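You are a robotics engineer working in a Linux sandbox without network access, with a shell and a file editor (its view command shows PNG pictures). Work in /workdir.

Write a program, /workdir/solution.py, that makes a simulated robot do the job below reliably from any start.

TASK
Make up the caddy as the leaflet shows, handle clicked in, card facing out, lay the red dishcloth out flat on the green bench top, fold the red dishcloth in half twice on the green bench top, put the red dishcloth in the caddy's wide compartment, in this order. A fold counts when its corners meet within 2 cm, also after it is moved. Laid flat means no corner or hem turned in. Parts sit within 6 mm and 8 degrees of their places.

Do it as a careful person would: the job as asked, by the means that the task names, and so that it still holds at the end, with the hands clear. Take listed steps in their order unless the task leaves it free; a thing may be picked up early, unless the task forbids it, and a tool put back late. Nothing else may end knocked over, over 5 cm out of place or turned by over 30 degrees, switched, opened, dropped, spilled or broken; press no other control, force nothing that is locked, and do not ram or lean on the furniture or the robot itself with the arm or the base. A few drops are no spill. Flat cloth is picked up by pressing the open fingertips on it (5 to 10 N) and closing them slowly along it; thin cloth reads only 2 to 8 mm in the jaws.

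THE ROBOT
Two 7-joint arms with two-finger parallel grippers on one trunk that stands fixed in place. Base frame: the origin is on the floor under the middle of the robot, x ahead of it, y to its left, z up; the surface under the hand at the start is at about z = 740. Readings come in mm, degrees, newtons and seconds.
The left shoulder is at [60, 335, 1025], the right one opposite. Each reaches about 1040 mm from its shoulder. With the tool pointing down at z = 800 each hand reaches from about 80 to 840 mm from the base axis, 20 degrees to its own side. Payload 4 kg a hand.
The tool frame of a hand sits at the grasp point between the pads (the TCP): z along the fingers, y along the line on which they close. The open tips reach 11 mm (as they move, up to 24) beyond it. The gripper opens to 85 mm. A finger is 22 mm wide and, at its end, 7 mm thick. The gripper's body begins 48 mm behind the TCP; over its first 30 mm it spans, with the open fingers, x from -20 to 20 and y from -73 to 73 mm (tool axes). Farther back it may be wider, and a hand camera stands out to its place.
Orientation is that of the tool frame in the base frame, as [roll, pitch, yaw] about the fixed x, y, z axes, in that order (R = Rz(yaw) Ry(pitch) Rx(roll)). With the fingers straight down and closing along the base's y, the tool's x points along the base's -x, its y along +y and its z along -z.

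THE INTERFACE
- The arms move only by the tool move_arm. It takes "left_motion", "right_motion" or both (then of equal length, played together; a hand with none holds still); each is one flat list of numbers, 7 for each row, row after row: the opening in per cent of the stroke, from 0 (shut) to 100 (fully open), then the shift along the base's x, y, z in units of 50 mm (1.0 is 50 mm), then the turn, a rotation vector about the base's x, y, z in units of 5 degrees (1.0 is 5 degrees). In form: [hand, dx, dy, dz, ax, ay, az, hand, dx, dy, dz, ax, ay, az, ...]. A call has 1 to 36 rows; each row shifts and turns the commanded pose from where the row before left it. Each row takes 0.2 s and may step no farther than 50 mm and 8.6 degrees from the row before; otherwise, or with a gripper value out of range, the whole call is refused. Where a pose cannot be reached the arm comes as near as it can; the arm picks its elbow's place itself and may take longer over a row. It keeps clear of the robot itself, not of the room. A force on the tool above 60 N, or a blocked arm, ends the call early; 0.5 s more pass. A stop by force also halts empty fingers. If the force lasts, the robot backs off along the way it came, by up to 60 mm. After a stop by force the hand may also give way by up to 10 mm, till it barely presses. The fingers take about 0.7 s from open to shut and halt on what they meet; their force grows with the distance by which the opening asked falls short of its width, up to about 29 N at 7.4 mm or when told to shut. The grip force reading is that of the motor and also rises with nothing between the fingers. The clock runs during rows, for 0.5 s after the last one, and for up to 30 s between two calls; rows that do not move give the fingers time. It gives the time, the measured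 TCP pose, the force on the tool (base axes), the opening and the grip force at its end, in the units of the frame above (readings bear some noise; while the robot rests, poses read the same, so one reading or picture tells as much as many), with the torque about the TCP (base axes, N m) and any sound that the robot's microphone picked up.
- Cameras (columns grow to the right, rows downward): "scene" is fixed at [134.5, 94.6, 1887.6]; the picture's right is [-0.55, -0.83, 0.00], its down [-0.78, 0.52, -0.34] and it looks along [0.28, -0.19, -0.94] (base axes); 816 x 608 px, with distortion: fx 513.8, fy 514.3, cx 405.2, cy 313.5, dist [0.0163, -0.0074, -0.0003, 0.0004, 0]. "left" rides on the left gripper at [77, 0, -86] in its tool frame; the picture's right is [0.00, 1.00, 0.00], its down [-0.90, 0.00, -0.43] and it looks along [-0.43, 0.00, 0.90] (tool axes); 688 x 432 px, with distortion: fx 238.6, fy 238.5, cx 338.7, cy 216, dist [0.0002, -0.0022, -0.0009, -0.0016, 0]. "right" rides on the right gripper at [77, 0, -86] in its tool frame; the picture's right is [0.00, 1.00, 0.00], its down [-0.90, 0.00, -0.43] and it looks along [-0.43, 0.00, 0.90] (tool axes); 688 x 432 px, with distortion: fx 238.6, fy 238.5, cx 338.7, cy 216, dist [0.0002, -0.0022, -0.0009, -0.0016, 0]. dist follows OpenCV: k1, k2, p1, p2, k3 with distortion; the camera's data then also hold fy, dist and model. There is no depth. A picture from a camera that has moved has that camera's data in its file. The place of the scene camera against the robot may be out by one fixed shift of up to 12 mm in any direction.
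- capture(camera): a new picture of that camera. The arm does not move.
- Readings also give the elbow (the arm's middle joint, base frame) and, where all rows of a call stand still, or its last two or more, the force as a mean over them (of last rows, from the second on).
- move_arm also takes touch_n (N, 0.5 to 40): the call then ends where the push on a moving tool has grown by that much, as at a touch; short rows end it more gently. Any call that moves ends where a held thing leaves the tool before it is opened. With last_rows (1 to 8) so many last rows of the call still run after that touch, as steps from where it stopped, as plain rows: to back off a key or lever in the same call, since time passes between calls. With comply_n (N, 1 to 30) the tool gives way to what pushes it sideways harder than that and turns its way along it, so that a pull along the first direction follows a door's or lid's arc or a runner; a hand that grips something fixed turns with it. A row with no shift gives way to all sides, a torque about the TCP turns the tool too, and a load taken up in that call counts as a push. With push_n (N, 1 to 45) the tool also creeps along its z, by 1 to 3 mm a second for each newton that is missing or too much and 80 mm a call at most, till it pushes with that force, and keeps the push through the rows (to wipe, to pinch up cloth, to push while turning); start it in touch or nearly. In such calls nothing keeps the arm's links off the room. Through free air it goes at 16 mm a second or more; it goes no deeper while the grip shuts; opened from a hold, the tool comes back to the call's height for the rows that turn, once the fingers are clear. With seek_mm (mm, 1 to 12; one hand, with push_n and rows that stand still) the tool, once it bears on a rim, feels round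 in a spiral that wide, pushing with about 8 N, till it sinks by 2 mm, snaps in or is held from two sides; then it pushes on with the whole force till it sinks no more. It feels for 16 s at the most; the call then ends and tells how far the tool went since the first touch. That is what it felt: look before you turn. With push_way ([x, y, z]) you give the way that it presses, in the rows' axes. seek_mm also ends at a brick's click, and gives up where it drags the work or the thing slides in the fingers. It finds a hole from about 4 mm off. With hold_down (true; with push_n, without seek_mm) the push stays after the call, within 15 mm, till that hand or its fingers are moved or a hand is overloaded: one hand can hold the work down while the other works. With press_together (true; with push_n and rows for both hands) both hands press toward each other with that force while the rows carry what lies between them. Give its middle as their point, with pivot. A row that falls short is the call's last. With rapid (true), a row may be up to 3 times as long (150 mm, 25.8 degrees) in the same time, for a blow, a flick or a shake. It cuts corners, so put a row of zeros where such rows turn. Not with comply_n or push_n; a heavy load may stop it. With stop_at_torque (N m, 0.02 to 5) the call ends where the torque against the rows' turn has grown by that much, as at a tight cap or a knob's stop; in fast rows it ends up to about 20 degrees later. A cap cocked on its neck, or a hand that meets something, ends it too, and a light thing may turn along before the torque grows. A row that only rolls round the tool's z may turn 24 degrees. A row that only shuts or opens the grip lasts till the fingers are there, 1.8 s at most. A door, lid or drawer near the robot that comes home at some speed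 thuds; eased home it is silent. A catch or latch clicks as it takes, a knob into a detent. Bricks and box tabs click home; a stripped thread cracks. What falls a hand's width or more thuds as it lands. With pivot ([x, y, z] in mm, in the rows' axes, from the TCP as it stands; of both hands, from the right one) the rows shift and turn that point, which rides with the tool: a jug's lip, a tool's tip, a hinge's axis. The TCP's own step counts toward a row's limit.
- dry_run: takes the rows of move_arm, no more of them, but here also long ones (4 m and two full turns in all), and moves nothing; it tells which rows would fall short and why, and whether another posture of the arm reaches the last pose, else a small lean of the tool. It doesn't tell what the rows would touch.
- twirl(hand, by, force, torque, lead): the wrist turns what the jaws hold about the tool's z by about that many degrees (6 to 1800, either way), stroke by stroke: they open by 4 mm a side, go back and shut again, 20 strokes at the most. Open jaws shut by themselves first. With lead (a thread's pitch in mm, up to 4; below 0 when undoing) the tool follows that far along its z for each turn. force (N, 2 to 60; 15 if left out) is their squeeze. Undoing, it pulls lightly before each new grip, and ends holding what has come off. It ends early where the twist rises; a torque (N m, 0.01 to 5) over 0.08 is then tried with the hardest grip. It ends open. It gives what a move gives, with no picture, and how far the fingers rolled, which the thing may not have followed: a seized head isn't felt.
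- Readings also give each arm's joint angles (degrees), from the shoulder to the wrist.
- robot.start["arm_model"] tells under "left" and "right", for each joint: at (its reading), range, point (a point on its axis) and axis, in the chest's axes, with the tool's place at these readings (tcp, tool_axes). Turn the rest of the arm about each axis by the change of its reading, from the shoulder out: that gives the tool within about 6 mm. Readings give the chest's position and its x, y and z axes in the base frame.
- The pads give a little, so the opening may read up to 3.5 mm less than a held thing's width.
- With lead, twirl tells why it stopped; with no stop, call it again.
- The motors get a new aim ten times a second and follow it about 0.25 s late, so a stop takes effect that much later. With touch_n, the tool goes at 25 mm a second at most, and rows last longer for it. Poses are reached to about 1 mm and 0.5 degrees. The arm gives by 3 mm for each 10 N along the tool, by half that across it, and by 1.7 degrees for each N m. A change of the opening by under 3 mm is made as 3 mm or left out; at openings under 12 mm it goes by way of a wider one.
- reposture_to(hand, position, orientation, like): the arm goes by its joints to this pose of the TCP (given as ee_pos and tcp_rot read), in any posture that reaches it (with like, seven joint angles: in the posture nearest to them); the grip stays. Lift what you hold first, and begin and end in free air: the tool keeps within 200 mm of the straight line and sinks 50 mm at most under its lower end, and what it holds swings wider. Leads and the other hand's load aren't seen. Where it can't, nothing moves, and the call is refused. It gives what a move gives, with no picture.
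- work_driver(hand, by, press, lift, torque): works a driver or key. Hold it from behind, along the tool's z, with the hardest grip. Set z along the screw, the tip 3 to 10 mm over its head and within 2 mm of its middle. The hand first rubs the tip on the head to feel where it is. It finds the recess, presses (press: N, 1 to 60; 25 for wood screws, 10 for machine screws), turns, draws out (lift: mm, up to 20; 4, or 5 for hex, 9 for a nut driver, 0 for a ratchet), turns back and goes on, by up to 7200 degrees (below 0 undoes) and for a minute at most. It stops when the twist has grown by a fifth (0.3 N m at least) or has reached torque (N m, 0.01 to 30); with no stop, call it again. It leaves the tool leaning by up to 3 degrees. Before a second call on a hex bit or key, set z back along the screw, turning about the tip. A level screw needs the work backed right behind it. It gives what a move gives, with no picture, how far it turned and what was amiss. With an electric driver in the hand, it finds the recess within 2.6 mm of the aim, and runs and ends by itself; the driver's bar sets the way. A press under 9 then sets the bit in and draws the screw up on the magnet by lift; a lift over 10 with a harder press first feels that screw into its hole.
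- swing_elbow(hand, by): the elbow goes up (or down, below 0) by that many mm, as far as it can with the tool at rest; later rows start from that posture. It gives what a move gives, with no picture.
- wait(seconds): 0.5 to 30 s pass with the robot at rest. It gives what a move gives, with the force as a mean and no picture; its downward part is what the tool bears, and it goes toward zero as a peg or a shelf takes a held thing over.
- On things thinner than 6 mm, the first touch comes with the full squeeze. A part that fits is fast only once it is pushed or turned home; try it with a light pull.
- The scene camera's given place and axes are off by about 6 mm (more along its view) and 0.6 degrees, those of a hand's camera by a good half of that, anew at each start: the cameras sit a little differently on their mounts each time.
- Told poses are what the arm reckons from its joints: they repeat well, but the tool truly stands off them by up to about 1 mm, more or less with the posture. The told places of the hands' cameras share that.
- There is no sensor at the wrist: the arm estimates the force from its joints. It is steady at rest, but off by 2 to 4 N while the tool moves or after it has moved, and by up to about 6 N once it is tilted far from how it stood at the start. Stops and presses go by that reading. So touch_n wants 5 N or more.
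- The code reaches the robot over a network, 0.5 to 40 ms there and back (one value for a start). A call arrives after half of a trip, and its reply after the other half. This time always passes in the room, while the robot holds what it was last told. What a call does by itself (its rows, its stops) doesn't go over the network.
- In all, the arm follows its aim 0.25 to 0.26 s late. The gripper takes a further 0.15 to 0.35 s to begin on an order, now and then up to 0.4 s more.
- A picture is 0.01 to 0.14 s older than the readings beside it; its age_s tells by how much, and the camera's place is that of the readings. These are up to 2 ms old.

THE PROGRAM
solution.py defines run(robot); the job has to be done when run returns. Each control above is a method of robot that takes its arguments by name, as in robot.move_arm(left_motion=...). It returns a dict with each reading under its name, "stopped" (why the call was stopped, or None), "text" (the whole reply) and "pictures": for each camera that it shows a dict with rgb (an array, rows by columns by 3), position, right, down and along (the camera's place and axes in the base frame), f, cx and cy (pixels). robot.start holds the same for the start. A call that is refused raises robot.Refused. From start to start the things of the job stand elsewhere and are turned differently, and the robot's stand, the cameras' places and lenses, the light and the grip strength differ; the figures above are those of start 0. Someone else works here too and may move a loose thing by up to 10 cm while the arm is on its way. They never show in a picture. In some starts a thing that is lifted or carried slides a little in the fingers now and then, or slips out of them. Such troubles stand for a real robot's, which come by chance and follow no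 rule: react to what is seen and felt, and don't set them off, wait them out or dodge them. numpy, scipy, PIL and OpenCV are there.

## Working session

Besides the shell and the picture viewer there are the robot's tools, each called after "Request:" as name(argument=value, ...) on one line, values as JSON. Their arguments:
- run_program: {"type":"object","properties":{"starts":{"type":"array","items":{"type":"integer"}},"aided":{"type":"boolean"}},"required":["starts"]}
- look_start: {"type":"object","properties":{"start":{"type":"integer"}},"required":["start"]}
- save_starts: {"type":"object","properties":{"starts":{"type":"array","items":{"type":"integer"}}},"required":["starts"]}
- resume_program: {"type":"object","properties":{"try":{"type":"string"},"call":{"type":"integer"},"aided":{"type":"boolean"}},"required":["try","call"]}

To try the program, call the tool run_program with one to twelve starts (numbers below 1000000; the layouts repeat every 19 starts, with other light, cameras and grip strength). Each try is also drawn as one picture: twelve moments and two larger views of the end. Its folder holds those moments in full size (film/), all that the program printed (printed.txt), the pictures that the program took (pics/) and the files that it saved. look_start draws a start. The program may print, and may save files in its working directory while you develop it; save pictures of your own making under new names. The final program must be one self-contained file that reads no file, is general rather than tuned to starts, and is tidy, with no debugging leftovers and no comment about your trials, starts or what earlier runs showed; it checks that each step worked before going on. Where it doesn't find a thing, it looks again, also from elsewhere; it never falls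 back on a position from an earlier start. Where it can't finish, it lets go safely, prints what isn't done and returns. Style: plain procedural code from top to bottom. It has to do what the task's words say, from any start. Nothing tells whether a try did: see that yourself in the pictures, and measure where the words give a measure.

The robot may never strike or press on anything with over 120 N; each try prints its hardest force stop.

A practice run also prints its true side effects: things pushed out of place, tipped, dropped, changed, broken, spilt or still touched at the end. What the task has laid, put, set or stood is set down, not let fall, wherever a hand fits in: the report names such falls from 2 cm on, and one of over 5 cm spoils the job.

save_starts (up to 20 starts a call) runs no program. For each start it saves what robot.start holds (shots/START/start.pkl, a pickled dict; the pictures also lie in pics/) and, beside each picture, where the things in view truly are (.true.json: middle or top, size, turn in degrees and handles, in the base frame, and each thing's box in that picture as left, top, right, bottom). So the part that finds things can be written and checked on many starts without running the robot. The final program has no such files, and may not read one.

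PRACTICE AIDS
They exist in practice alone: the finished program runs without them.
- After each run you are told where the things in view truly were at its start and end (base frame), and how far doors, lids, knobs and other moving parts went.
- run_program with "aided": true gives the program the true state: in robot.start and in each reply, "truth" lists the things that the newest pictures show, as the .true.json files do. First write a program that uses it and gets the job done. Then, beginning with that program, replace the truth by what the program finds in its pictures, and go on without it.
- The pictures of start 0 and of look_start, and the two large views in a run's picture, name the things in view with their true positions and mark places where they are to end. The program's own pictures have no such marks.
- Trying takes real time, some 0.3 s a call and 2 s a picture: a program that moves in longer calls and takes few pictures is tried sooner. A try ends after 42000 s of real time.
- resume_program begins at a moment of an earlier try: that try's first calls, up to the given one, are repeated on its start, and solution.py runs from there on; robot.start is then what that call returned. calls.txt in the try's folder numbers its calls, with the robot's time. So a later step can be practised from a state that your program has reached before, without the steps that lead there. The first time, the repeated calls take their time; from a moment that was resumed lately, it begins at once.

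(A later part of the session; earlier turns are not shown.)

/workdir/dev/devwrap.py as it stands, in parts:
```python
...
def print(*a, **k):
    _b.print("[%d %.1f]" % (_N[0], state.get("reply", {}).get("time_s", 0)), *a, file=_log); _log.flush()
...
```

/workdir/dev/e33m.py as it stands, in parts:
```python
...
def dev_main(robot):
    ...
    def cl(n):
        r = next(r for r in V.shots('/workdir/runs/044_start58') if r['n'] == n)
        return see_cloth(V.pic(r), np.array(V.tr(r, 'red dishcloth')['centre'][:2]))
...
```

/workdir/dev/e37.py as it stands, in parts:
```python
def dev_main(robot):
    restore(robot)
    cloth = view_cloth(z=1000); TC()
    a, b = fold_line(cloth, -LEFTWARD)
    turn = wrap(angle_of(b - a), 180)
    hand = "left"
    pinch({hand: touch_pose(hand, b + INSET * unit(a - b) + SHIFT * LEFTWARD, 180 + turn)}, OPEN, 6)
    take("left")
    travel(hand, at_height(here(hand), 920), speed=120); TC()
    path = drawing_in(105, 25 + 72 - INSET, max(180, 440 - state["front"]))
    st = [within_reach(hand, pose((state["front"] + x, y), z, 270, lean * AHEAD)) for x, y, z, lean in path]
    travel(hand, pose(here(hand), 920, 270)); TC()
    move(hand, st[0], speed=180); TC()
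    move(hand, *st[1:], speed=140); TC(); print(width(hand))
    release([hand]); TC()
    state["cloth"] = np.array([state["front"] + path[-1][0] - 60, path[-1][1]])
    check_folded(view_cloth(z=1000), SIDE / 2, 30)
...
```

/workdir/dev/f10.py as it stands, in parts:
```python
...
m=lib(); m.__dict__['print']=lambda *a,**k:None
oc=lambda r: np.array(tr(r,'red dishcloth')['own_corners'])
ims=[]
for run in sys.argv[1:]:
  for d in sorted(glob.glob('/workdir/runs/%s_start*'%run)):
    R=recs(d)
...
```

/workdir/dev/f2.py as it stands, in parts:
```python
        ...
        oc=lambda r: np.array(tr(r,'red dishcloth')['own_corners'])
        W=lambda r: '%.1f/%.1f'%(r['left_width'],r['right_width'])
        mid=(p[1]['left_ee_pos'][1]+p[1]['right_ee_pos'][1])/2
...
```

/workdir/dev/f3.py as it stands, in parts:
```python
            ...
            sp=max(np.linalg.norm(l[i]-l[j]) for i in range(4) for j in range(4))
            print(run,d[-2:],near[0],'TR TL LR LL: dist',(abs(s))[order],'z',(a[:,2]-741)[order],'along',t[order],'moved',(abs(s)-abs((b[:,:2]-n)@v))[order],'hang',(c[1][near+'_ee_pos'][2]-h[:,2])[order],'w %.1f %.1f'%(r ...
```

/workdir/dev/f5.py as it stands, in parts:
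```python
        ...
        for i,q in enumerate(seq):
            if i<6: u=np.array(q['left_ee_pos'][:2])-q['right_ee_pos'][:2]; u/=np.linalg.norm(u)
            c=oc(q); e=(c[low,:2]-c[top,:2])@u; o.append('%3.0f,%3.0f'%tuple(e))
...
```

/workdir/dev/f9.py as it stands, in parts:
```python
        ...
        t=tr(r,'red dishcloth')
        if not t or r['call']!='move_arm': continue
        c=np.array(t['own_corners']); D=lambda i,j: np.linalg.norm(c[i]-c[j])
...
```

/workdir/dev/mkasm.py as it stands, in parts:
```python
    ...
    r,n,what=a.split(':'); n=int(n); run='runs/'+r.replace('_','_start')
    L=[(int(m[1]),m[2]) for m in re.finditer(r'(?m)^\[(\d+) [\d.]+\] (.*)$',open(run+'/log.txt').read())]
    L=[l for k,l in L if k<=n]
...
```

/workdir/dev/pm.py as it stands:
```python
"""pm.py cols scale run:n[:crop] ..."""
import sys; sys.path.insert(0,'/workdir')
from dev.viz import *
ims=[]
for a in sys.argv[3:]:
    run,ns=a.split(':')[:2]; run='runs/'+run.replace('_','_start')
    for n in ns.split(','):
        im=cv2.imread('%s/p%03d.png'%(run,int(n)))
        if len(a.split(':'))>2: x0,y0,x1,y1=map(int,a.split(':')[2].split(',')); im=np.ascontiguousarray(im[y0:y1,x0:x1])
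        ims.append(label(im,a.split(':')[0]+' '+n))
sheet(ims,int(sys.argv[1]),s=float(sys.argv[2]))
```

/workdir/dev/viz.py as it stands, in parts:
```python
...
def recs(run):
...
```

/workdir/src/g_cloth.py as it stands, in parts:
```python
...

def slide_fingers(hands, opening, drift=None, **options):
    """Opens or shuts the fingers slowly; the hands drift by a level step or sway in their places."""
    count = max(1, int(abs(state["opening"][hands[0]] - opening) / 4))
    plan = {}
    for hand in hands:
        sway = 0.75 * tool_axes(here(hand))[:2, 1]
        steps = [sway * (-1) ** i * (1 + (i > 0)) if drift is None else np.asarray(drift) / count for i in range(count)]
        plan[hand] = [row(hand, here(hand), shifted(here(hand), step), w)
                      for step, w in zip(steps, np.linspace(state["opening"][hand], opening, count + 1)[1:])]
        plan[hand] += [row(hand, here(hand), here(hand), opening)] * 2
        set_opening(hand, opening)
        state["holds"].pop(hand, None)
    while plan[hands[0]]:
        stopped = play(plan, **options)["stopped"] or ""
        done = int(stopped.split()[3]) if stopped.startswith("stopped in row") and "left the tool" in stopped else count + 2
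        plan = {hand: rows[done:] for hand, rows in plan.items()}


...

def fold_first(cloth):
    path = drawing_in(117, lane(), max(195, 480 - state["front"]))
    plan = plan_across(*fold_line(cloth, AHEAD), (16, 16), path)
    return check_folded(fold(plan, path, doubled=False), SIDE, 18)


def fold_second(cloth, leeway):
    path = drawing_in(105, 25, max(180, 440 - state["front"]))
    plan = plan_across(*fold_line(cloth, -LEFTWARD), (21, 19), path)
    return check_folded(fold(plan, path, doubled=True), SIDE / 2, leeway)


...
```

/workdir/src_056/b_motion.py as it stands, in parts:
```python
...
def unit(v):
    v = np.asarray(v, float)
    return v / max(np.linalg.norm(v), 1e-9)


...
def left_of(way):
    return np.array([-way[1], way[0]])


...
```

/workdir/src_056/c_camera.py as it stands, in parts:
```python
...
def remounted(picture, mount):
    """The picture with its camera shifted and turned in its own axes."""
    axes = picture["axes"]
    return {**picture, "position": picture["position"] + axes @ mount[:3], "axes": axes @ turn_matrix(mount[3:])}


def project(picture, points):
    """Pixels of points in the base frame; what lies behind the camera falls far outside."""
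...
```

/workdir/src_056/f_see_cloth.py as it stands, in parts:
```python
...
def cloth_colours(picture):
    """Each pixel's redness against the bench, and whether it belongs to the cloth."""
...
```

View /workdir/pics/a.png

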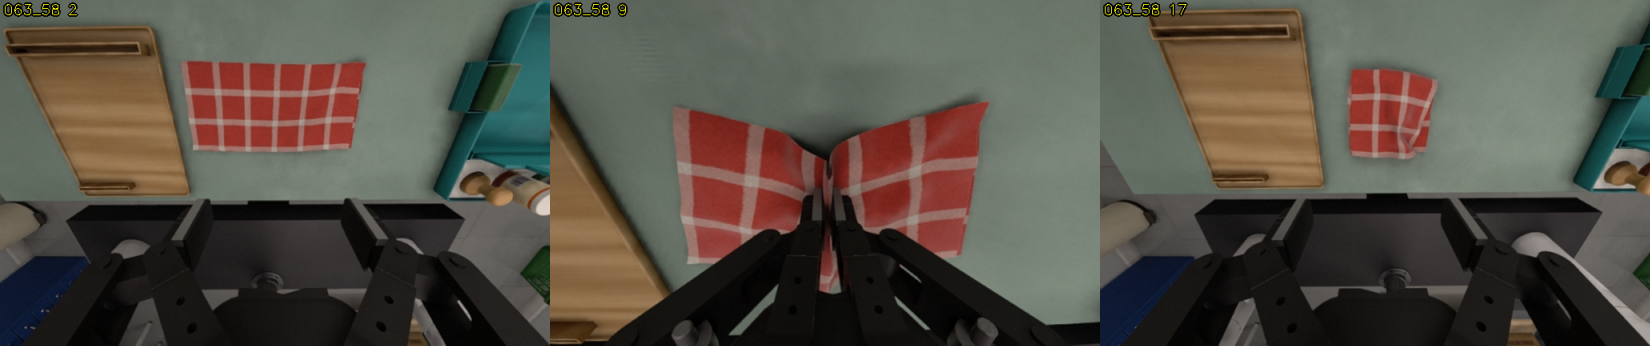

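```bash
cd /workdir; cat > dev/f11.py <<'EOF'
"""direct fold-2 pinches: sole places against the top layer's stripes, offset at the pinch line, outcome"""
import sys,glob,re; sys.path.insert(0,'/workdir')
from dev.viz import *
from numpy import array
from scipy.ndimage import map_coordinates, gaussian_filter1d
m=lib(); m.__dict__['print']=lambda *a,**k:None
oc=lambda r: np.array(tr(r,'red dishcloth')['own_corners'])
def mount_of(d):
    if not d.split('/')[-1].startswith(('042','043','044','056')): d='/workdir/runs/044_start58'
    l=[x for x in open(d+'/log.txt') if 'calibrate left' in x]
    return np.array([float(v) for v in re.findall(r'\[([^\]]*)\]',l[-1])[2].split()])
def profile(p,pt,across,along,z):
    t=np.arange(-170,170.1,0.25); red,mask=m.cloth_colours(p)
    P=pt+t[:,None,None]*across+np.arange(-8,9,2)[:,None]*along
    uv=m.project(p,np.concatenate([P,np.full(P.shape[:2]+(1,),z)],-1))
    rgb=p['rgb'].astype(np.float32); img=rgb[...,0]-rgb[...,1]
    return t,map_coordinates(img,[uv[...,1],uv[...,0]],order=1).mean(1),map_coordinates(rgb[...,1],[uv[...,1],uv[...,0]],order=1).mean(1)
def measure(p,pt,across,along):
    t,r,g=profile(p,pt,across,along,743.5)
    bench=np.median(np.r_[r[:40],r[-40:]]); top=np.percentile(r,80)
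    ins=np.flatnonzero(r>bench+0.18*(top-bench)); a,b=t[ins[0]],t[ins[-1]]
    f=lambda x: np.interp(x,t,r)
    sign=1 if f(a+6)<f(b-6) else -1
    cs=[]
    for k in (-2,-1,0,1,2):
        w=np.abs(t-((a+b)/2+sign*5.5+k*48.9))<17; pale=np.clip((r[w].max()+r[w].min())/2-r[w],0,None); cs.append(np.average(t[w],weights=pale))
    def edge(x,s):
        half=(np.mean(f(x+s*np.arange(5,8)))+bench)/2; w=np.flatnonzero((np.abs(t-x)<7)&(r>half)); return t[w[0] if s>0 else w[-1]]
    a,b=edge(a,1),edge(b,-1)
    cell=(cs[4]-cs[0])/4; c=np.mean(cs[1:4])-sign*5.5
    ea,eb=(cs[0]-sign*5.5-cell),(cs[4]-sign*5.5+cell)
    return c,cell,ea-a,b-eb,sign
out=[]
for run in sys.argv[1:]:
  for d in sorted(glob.glob('/workdir/runs/%s_start*'%run)):
    R=recs(d); top=[0,1]; n=0
    for k,r in enumerate(R):
        if r['call']!='move_arm' or 'slide_fingers' not in r['who'] or 'pinch' not in r['who']: continue
        if 'fold_first' in r['who']: top=np.argsort(oc(R[k-3])[:,0])[:2]
        if 'fold_second' in r['who'] or run>'057':
            c=[q for q in R[k:k+9] if 'carry' in q['who'] and q['call']=='move_arm']
            if len(c)<3 or R[k-1]['right_width']<60: continue
            v=[q for q in R[:k] if q['call']=='capture' and 'view_cloth' in q['who']][-1]
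            p=m.remounted(pic(v),mount_of(d)); q=R[k-1]
            ax=m.Rotation.from_euler('xyz',q['right_tcp_rot'],degrees=True).as_matrix()
            pt=(np.array(q['right_ee_pos'])+18*ax[:,2])[:2]; across=m.unit(ax[:2,1]); across*=np.sign(across[1]); along=-m.left_of(across)
            cen,cell,jr,jl,sign=measure(p,pt,across,along)
            a=oc(R[k-3]); s=(a[:,:2]-pt)@across; order=sorted(range(4),key=lambda i:(i not in top,s[i])); s=s[order]
            o=(s[0]+s[1]-s[2]-s[3])/2; hang=(c[1]['right_ee_pos'][2]-oc(c[1])[:,2])[order]; l=oc(c[2]); sp=max(np.linalg.norm(x-y) for x in l for y in l)
            h=q['right_width']/2+3.5; n+=1
            out.append('%s %d pale %s cell %.1f juts R %+.1f L %+.1f o_pic %+.1f o_true %+.1f | centre %+.1f (corners %+.1f) cR %.1f cL %.1f | hang %s sp %.0f %s'%(d[-11:].replace('start',''),n,'R' if sign>0 else 'L',cell,jr,jl,jr-jl,o,cen,(s[0]+s[1])/2,h+cen,h-cen,' '.join('%.0f'%x for x in hang),sp,'OK' if hang[2:].max()<150 and hang.min()>127 else '--'))
print('\n'.join(out))
EOF
python dev/f11.py 042 043 044 058 060 061
```

```text
042_31 1 pale R cell 50.1 juts R -1.8 L -0.1 o_pic -1.6 o_true +1.0 | centre -1.9 (corners +0.3) cR 38.2 cL 41.9 | hang 137 140 145 149 sp 11 OK
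042_33 1 pale R cell 49.7 juts R -0.4 L +1.2 o_pic -1.6 o_true -2.5 | centre +0.0 (corners +0.6) cR 39.7 cL 39.7 | hang 139 144 156 159 sp 26 --
042_33 2 pale L cell 49.6 juts R +3.0 L -1.2 o_pic +4.3 o_true +4.6 | centre -0.2 (corners +0.2) cR 39.5 cL 39.9 | hang 141 137 154 139 sp 20 --
042_34 1 pale L cell 49.7 juts R +1.7 L -0.2 o_pic +1.9 o_true +4.5 | centre -0.8 (corners -1.0) cR 39.0 cL 40.5 | hang 137 138 157 140 sp 17 --
042_35 1 pale R cell 49.3 juts R -0.6 L +0.0 o_pic -0.6 o_true +2.0 | centre -0.8 (corners +0.9) cR 38.7 cL 40.3 | hang 138 140 142 143 sp 9 OK
042_36 1 pale L cell 49.6 juts R +3.6 L -0.0 o_pic +3.6 o_true +5.1 | centre +1.1 (corners +0.2) cR 45.4 cL 43.1 | hang 141 143 161 143 sp 21 --
042_37 1 pale R cell 49.5 juts R -0.3 L +2.1 o_pic -2.4 o_true -5.1 | centre -1.2 (corners -1.7) cR 38.4 cL 40.7 | hang 140 131 143 143 sp 12 OK
042_38 1 pale L cell 49.9 juts R +0.1 L -0.5 o_pic +0.6 o_true -0.5 | centre +0.1 (corners +1.0) cR 40.2 cL 40.0 | hang 134 135 141 146 sp 11 OK
042_39 1 pale R cell 49.8 juts R -1.6 L +0.7 o_pic -2.2 o_true -2.0 | centre -0.0 (corners +1.7) cR 39.8 cL 39.9 | hang 137 134 146 162 sp 33 --
042_40 1 pale R cell 49.6 juts R -1.3 L +1.0 o_pic -2.3 o_true -4.0 | centre -0.6 (corners -2.6) cR 39.0 cL 40.1 | hang 138 133 145 147 sp 16 OK
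042_41 1 pale L cell 49.5 juts R +1.8 L +1.0 o_pic +0.8 o_true +3.5 | centre +0.0 (corners -1.7) cR 40.0 cL 39.9 | hang 130 137 141 136 sp 22 OK
042_42 1 pale R cell 49.8 juts R -0.3 L +1.3 o_pic -1.6 o_true -3.5 | centre +0.1 (corners +0.1) cR 39.6 cL 39.5 | hang 140 141 143 144 sp 9 OK
043_43 1 pale L cell 49.3 juts R +1.5 L -0.6 o_pic +2.1 o_true +4.1 | centre -0.2 (corners -1.3) cR 43.7 cL 44.2 | hang 139 128 151 140 sp 23 --
043_44 1 pale R cell 50.2 juts R -1.4 L +8.3 o_pic -9.7 o_true -12.3 | centre -12.1 (corners -15.3) cR 31.6 cL 55.7 | hang 140 123 126 142 sp 45 --
043_45 1 pale R cell 49.5 juts R +0.4 L +2.1 o_pic -1.7 o_true -3.9 | centre -2.0 (corners -1.7) cR 41.5 cL 45.4 | hang 113 135 141 148 sp 41 --
043_45 2 pale L cell 49.3 juts R +4.5 L +0.8 o_pic +3.7 o_true +10.0 | centre +10.0 (corners +13.8) cR 53.4 cL 33.5 | hang 117 138 145 150 sp 46 --
043_48 1 pale R cell 49.2 juts R +0.3 L +4.1 o_pic -3.8 o_true -5.5 | centre +0.3 (corners -1.1) cR 43.9 cL 43.4 | hang 125 129 126 137 sp 19 --
043_48 2 pale R cell 49.9 juts R -3.7 L -2.6 o_pic -1.1 o_true +17.1 | centre -0.6 (corners -0.4) cR 43.1 cL 44.2 | hang 139 142 161 123 sp 45 --
043_49 1 pale L cell 48.2 juts R +8.3 L +1.1 o_pic +7.3 o_true +7.1 | centre +0.4 (corners +0.7) cR 43.9 cL 43.1 | hang 128 141 145 146 sp 20 OK
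043_49 2 pale L cell 48.7 juts R +7.9 L -2.1 o_pic +10.0 o_true +9.5 | centre +1.0 (corners +1.3) cR 44.9 cL 42.9 | hang 122 140 146 144 sp 18 --
043_50 1 pale R cell 49.9 juts R +1.1 L -0.8 o_pic +1.9 o_true +4.5 | centre -0.3 (corners -0.5) cR 43.8 cL 44.4 | hang 140 127 160 131 sp 41 --
043_50 2 pale R cell 49.6 juts R +5.4 L -0.9 o_pic +6.3 o_true +7.0 | centre -0.5 (corners -2.1) cR 44.0 cL 45.0 | hang 141 128 161 131 sp 31 --
043_53 1 pale L cell 49.7 juts R +1.1 L -1.6 o_pic +2.7 o_true +4.5 | centre +0.7 (corners +3.2) cR 44.6 cL 43.2 | hang 131 140 145 143 sp 11 OK
043_54 1 pale L cell 49.5 juts R +1.2 L +1.5 o_pic -0.3 o_true -11.5 | centre -0.6 (corners -2.9) cR 43.8 cL 44.9 | hang 130 130 122 146 sp 26 --
043_54 2 pale R cell 49.3 juts R -0.1 L +2.2 o_pic -2.3 o_true -5.6 | centre -0.0 (corners -2.6) cR 43.3 cL 43.3 | hang 128 137 139 147 sp 30 OK
044_55 1 pale L cell 49.8 juts R +1.2 L +0.1 o_pic +1.1 o_true +2.6 | centre +0.8 (corners -0.7) cR 40.3 cL 38.7 | hang 143 141 145 141 sp 14 OK
044_56 1 pale L cell 49.4 juts R +2.6 L +1.7 o_pic +0.9 o_true +4.0 | centre -0.4 (corners -1.0) cR 39.7 cL 40.5 | hang 140 142 157 143 sp 27 --
044_56 2 pale R cell 49.7 juts R -0.7 L +1.7 o_pic -2.3 o_true +3.0 | centre +0.2 (corners +0.3) cR 40.3 cL 39.9 | hang 130 141 141 139 sp 21 OK
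044_58 1 pale L cell 49.1 juts R +4.7 L -0.8 o_pic +5.4 o_true +6.0 | centre +0.3 (corners +0.9) cR 40.0 cL 39.4 | hang 139 138 159 140 sp 20 --
044_58 2 pale R cell 48.9 juts R -0.7 L +3.2 o_pic -3.9 o_true -1.9 | centre +1.0 (corners +3.4) cR 40.9 cL 38.9 | hang 129 141 130 157 sp 120 --
044_58 3 pale R cell 49.8 juts R -0.9 L +0.2 o_pic -1.1 o_true -0.0 | centre -0.2 (corners +2.6) cR 39.7 cL 40.1 | hang 136 139 156 173 sp 79 --
044_58 4 pale L cell 49.4 juts R -0.0 L -2.1 o_pic +2.1 o_true -0.0 | centre -0.8 (corners -2.0) cR 38.9 cL 40.5 | hang 139 136 145 144 sp 8 OK
044_59 1 pale L cell 49.3 juts R +0.8 L +0.0 o_pic +0.8 o_true -1.5 | centre -0.6 (corners -3.8) cR 39.5 cL 40.7 | hang 139 139 143 143 sp 13 OK
044_61 1 pale R cell 49.8 juts R -0.1 L +1.1 o_pic -1.1 o_true -3.5 | centre -1.4 (corners -2.3) cR 38.3 cL 41.1 | hang 139 139 142 145 sp 9 OK
044_62 1 pale L cell 49.5 juts R +2.4 L +0.7 o_pic +1.7 o_true +4.5 | centre +0.6 (corners +1.1) cR 40.1 cL 38.9 | hang 136 138 158 138 sp 25 --
044_63 1 pale R cell 49.8 juts R -0.1 L +0.4 o_pic -0.5 o_true +2.0 | centre -0.3 (corners -1.4) cR 39.5 cL 40.2 | hang 141 138 163 142 sp 28 --
044_63 2 pale R cell 49.7 juts R +1.3 L +0.0 o_pic +1.3 o_true +2.0 | centre -1.0 (corners -4.6) cR 41.9 cL 43.9 | hang 140 126 178 164 sp 105 --
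044_63 3 pale R cell 49.4 juts R -1.2 L +9.1 o_pic -10.3 o_true -9.6 | centre -0.9 (corners -1.7) cR 38.8 cL 40.6 | hang 134 129 143 153 sp 28 --
044_63 4 pale R cell 48.6 juts R -0.4 L +0.7 o_pic -1.1 o_true +27.7 | centre -0.8 (corners +0.2) cR 41.8 cL 43.3 | hang 128 138 131 151 sp 43 --
044_64 1 pale R cell 50.0 juts R -1.0 L +0.7 o_pic -1.7 o_true -7.5 | centre -0.2 (corners -3.7) cR 39.5 cL 39.9 | hang 140 123 145 139 sp 46 --
044_64 2 pale R cell 49.7 juts R +1.6 L -0.9 o_pic +2.5 o_true +6.5 | centre +0.8 (corners +3.0) cR 40.3 cL 38.7 | hang 134 142 159 141 sp 31 --
044_64 3 pale L cell 49.3 juts R +1.5 L -0.1 o_pic +1.6 o_true +5.0 | centre -0.8 (corners +1.2) cR 39.1 cL 40.7 | hang 130 138 144 137 sp 16 OK
044_66 1 pale L cell 49.6 juts R +0.1 L +0.1 o_pic +0.0 o_true +4.0 | centre -0.4 (corners +0.9) cR 39.3 cL 40.0 | hang 135 140 155 138 sp 21 --
044_66 2 pale L cell 49.4 juts R +3.9 L -0.1 o_pic +4.0 o_true +3.6 | centre +0.1 (corners -0.2) cR 40.3 cL 40.0 | hang 142 124 159 143 sp 42 --
044_66 3 pale L cell 49.2 juts R +0.7 L +1.9 o_pic -1.2 o_true -2.0 | centre -0.6 (corners -1.6) cR 39.0 cL 40.3 | hang 137 138 145 144 sp 8 OK
058_58 1 pale L cell 49.1 juts R +4.9 L -1.0 o_pic +5.9 o_true +6.0 | centre +3.1 (corners +4.3) cR 40.8 cL 34.6 | hang 132 139 146 140 sp 12 OK
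060_58 1 pale L cell 49.1 juts R +4.9 L -1.1 o_pic +6.0 o_true +6.0 | centre +5.6 (corners +7.6) cR 43.1 cL 31.9 | hang 140 140 156 142 sp 37 --
061_58 1 pale L cell 49.0 juts R +4.6 L -0.7 o_pic +5.4 o_true +6.0 | centre +2.0 (corners +2.6) cR 37.5 cL 33.5 | hang 138 137 160 138 sp 23 --
```

```bash
cd /workdir; python dev/f3.py 056 2>&1 | sed 's/TR TL LR LL: //; s/along[^]]*] //; s/z \[[^]]*] //' | cut -c1-170;  grep -v juts runs/047_start58/log.txt | cut -c1-200 | head -14;  python dev/pm.py 3 0.75 047_58:$(ls runs/047_start58/p[0-9]*.png | sed 's/.*p0*\([0-9]*\).png/\1/' | head -7 | tail -6 | paste -sd,)
```

```text
056 67 r dist [131. 128. 135. 124.] moved [10.  7.  8.  6.] hang [144. 143. 149. 143.] w 12.8 4.9 x [ 3.  1. -4.  1.] y [ -2.   5. -11.   7.] 19
056 67 r dist [130. 129. 125. 138.] moved [11.  1.  6. -2.] hang [148. 153. 152. 182.] w 4.3 4.1 x [  8.   6.   8. -22.] y [  4. -14.   4.   5.] 35
056 67 r dist [130. 127. 134. 126.] moved [-2. 20. -3.  8.] hang [157. 135. 159. 152.] w 4.1 4.1 x [ -6.  22. -22.   6.] y [-4. -6.  6.  4.] 46
056 69 r dist [127. 128. 125. 132.] moved [16.  3. 15.  1.] hang [139. 152. 168. 197.] w 10.5 9.9 x [ 28.  12.  -6. -34.] y [-20. -28.  19.  30.] 80
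056 69 r dist [124. 130. 132. 127.] moved [ 7. -3. -0. -3.] hang [146. 159. 177. 175.] w 10.8 9.9 x [ 18.   6. -11. -12.] y [-16. -10.  10.  16.] 44
056 69 r dist [131. 131. 133. 128.] moved [12.  9.  2.  7.] hang [145. 145. 168. 150.] w 4.3 4.3 x [  9.   7. -16.   0.] y [  5. -19.  29. -14.] 53
056 70 r dist [131. 127. 139. 119.] moved [16.  7. 22.  4.] hang [141. 147. 152. 148.] w 3.6 3.6 x [ 6. -1. -4. -2.] y [ 0. -6.  5.  0.] 12
056 71 r dist [122. 121. 126. 125.] moved [ 8. 11.  9.  9.] hang [140. 137. 147. 149.] w 4.4 4.0 x [ 1.  6. -2. -5.] y [ 4. -5.  0.  1.] 13
056 72 r dist [131. 130. 132. 130.] moved [13.  8. 13.  9.] hang [145. 149. 148. 152.] w 4.9 4.9 x [ 5. -2.  1. -5.] y [ 2. -3.  1. -1.] 11
056 73 r dist [130. 122. 130. 125.] moved [14.  6. 10.  6.] hang [140. 146. 149. 150.] w 4.8 4.8 x [ 8.  0. -3. -5.] y [-3. -4.  6.  0.] 16
056 73 r dist [119. 124. 132. 122.] moved [ 9.  9. -2.  6.] hang [139. 142. 173. 148.] w 3.2 3.2 x [  4.  11. -21.   7.] y [-16.   4.   6.   6.] 33
056 73 r dist [125. 122. 120. 132.] moved [3. 6. 2. 6.] hang [159. 134. 154. 151.] w 6.4 3.5 x [ 91. -15. -49. -28.] y [ 34. -26.  14. -22.] 141
056 74 r dist [127. 126. 127. 124.] moved [12.  5. 12.  5.] hang [145. 146. 149. 149.] w 5.5 5.3 x [ 3. -2.  1. -3.] y [ 3. -5.  3. -1.] 10
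056 75 r dist [125. 122. 126. 133.] moved [22. -1. 21. -1.] hang [134. 152. 137. 165.] w 4.0 4.0 x [ 17.  -8.  13. -21.] y [-0. -0.  2. -0.] 38
056 75 r dist [124. 127. 129. 123.] moved [10. 16.  4.  2.] hang [142. 146. 159. 178.] w 2.8 2.4 x [ 19.  17. -15. -20.] y [-30. -43.  58.  16.] 106
056 76 r dist [127. 131. 126. 136.] moved [21. -3. 14. -4.] hang [135. 159. 148. 180.] w 3.6 3.6 x [ 21.  -6.   8. -23.] y [-3. -3.  5.  2.] 44
056 76 r dist [131. 130. 127. 135.] moved [14. -5.  8. -6.] hang [140. 161. 150. 176.] w 4.8 3.6 x [ 18.  -8.   8. -18.] y [-7.  6. -2.  3.] 37
056 76 r dist [133. 130. 131. 128.] moved [13. 15. 11.  3.] hang [150. 151. 153. 179.] w 3.2 2.8 x [ 10.   8.   7. -24.] y [  2. -19.   0.  16.] 47
056 77 r dist [126. 124. 135. 124.] moved [ 3. 20.  4. 19.] hang [154. 130. 165. 133.] w 5.2 4.8 x [-10.  15. -16.  12.] y [ 3. -1.  0. -2.] 31
056 77 r dist [130. 126. 135. 125.] moved [12. 11.  0.  5.] hang [140. 141. 173. 149.] w 4.0 4.0 x [ 12.   9. -22.   1.] y [ -4. -10.  18.  -4.] 43
056 77 r dist [126. 128. 136. 125.] moved [10. 12. -1.  6.] hang [136. 138. 168. 147.] w 4.8 4.4 x [  9.  11. -22.   3.] y [  2. -18.  24.  -8.] 53
056 78 r dist [126. 126. 127. 129.] moved [12. 10.  8. 10.] hang [139. 141. 151. 152.] w 4.8 4.8 x [ 5.  4. -4. -4.] y [ 0. -2.  2. -0.] 10
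[2 460.9]    see: area 0.53 whole ['0:4/f2', '0:144/f2', '2:142/f7', '2:0/f6'] open 0.52
[3 460.9] before w 85.1 31.5 z 999.6 1000.3 y [ 137. -158. -164.  131.] x [336. 336. 337. 335.] hang [253.3 257.3 259.3 257.3]
[7 474.5] far closed w 4.4 71.6 z 767.5 788.3 y [ 131. -151. -158.  126.] x [366. 363. 365. 363.] hang [40.3 45.3 47.3 45.3]
[10 479.9] closed w 4.4 2.9 z 767.5 772.5 y [ 110. -140. -152.  123.] x [341. 350. 359. 360.] hang [26.5 29.5 31.5 27.5]
[12 480.8] lifted w 4.4 2.5 z 784.9 792.2 y [ 108. -136. -149.  121.] x [338. 350. 360. 358.] hang [46.2 49.2 51.2 46.2]
[14 486.2] hangs [(array([195.2,  80.8, 897.6, 269.9,  -0. , -11.4]), 4.4), (array([193.9, -31.3, 896.4, 269.9,   0.1,  11. ]), 2.5)]
[14 486.2]       cloth 177,-41,9 211,-26,4 229,-10,1 186,11,-10 d [37, 24, 49, 56, 61, 46] open 0.1
[15 489.7] laid [(array([440.3,  80.9, 771. , 269.7, -45.1, -10.8]), 4.0), (array([439.7, -30.4, 771.9, 270.2, -45.1,  10.9]), 2.5)]
[15 489.7]       cloth 299,-42,3 295,-30,1 271,-3,1 277,2,18 d [12, 36, 18, 51, 48, 40] open 0.27
[17 494.1] SPREAD 52
[20 501.9]    see: area 0.30 whole ['3:198/f5', '0:142/f7'] open 0.29
[20 501.9] FOLDED [178.8 165. ] 1.20 jut 0.2
[20 501.9]       cloth 300,-42,3 295,-30,1 271,-3,1 278,2,19 d [13, 36, 19, 51, 48, 40] open 0.29
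```

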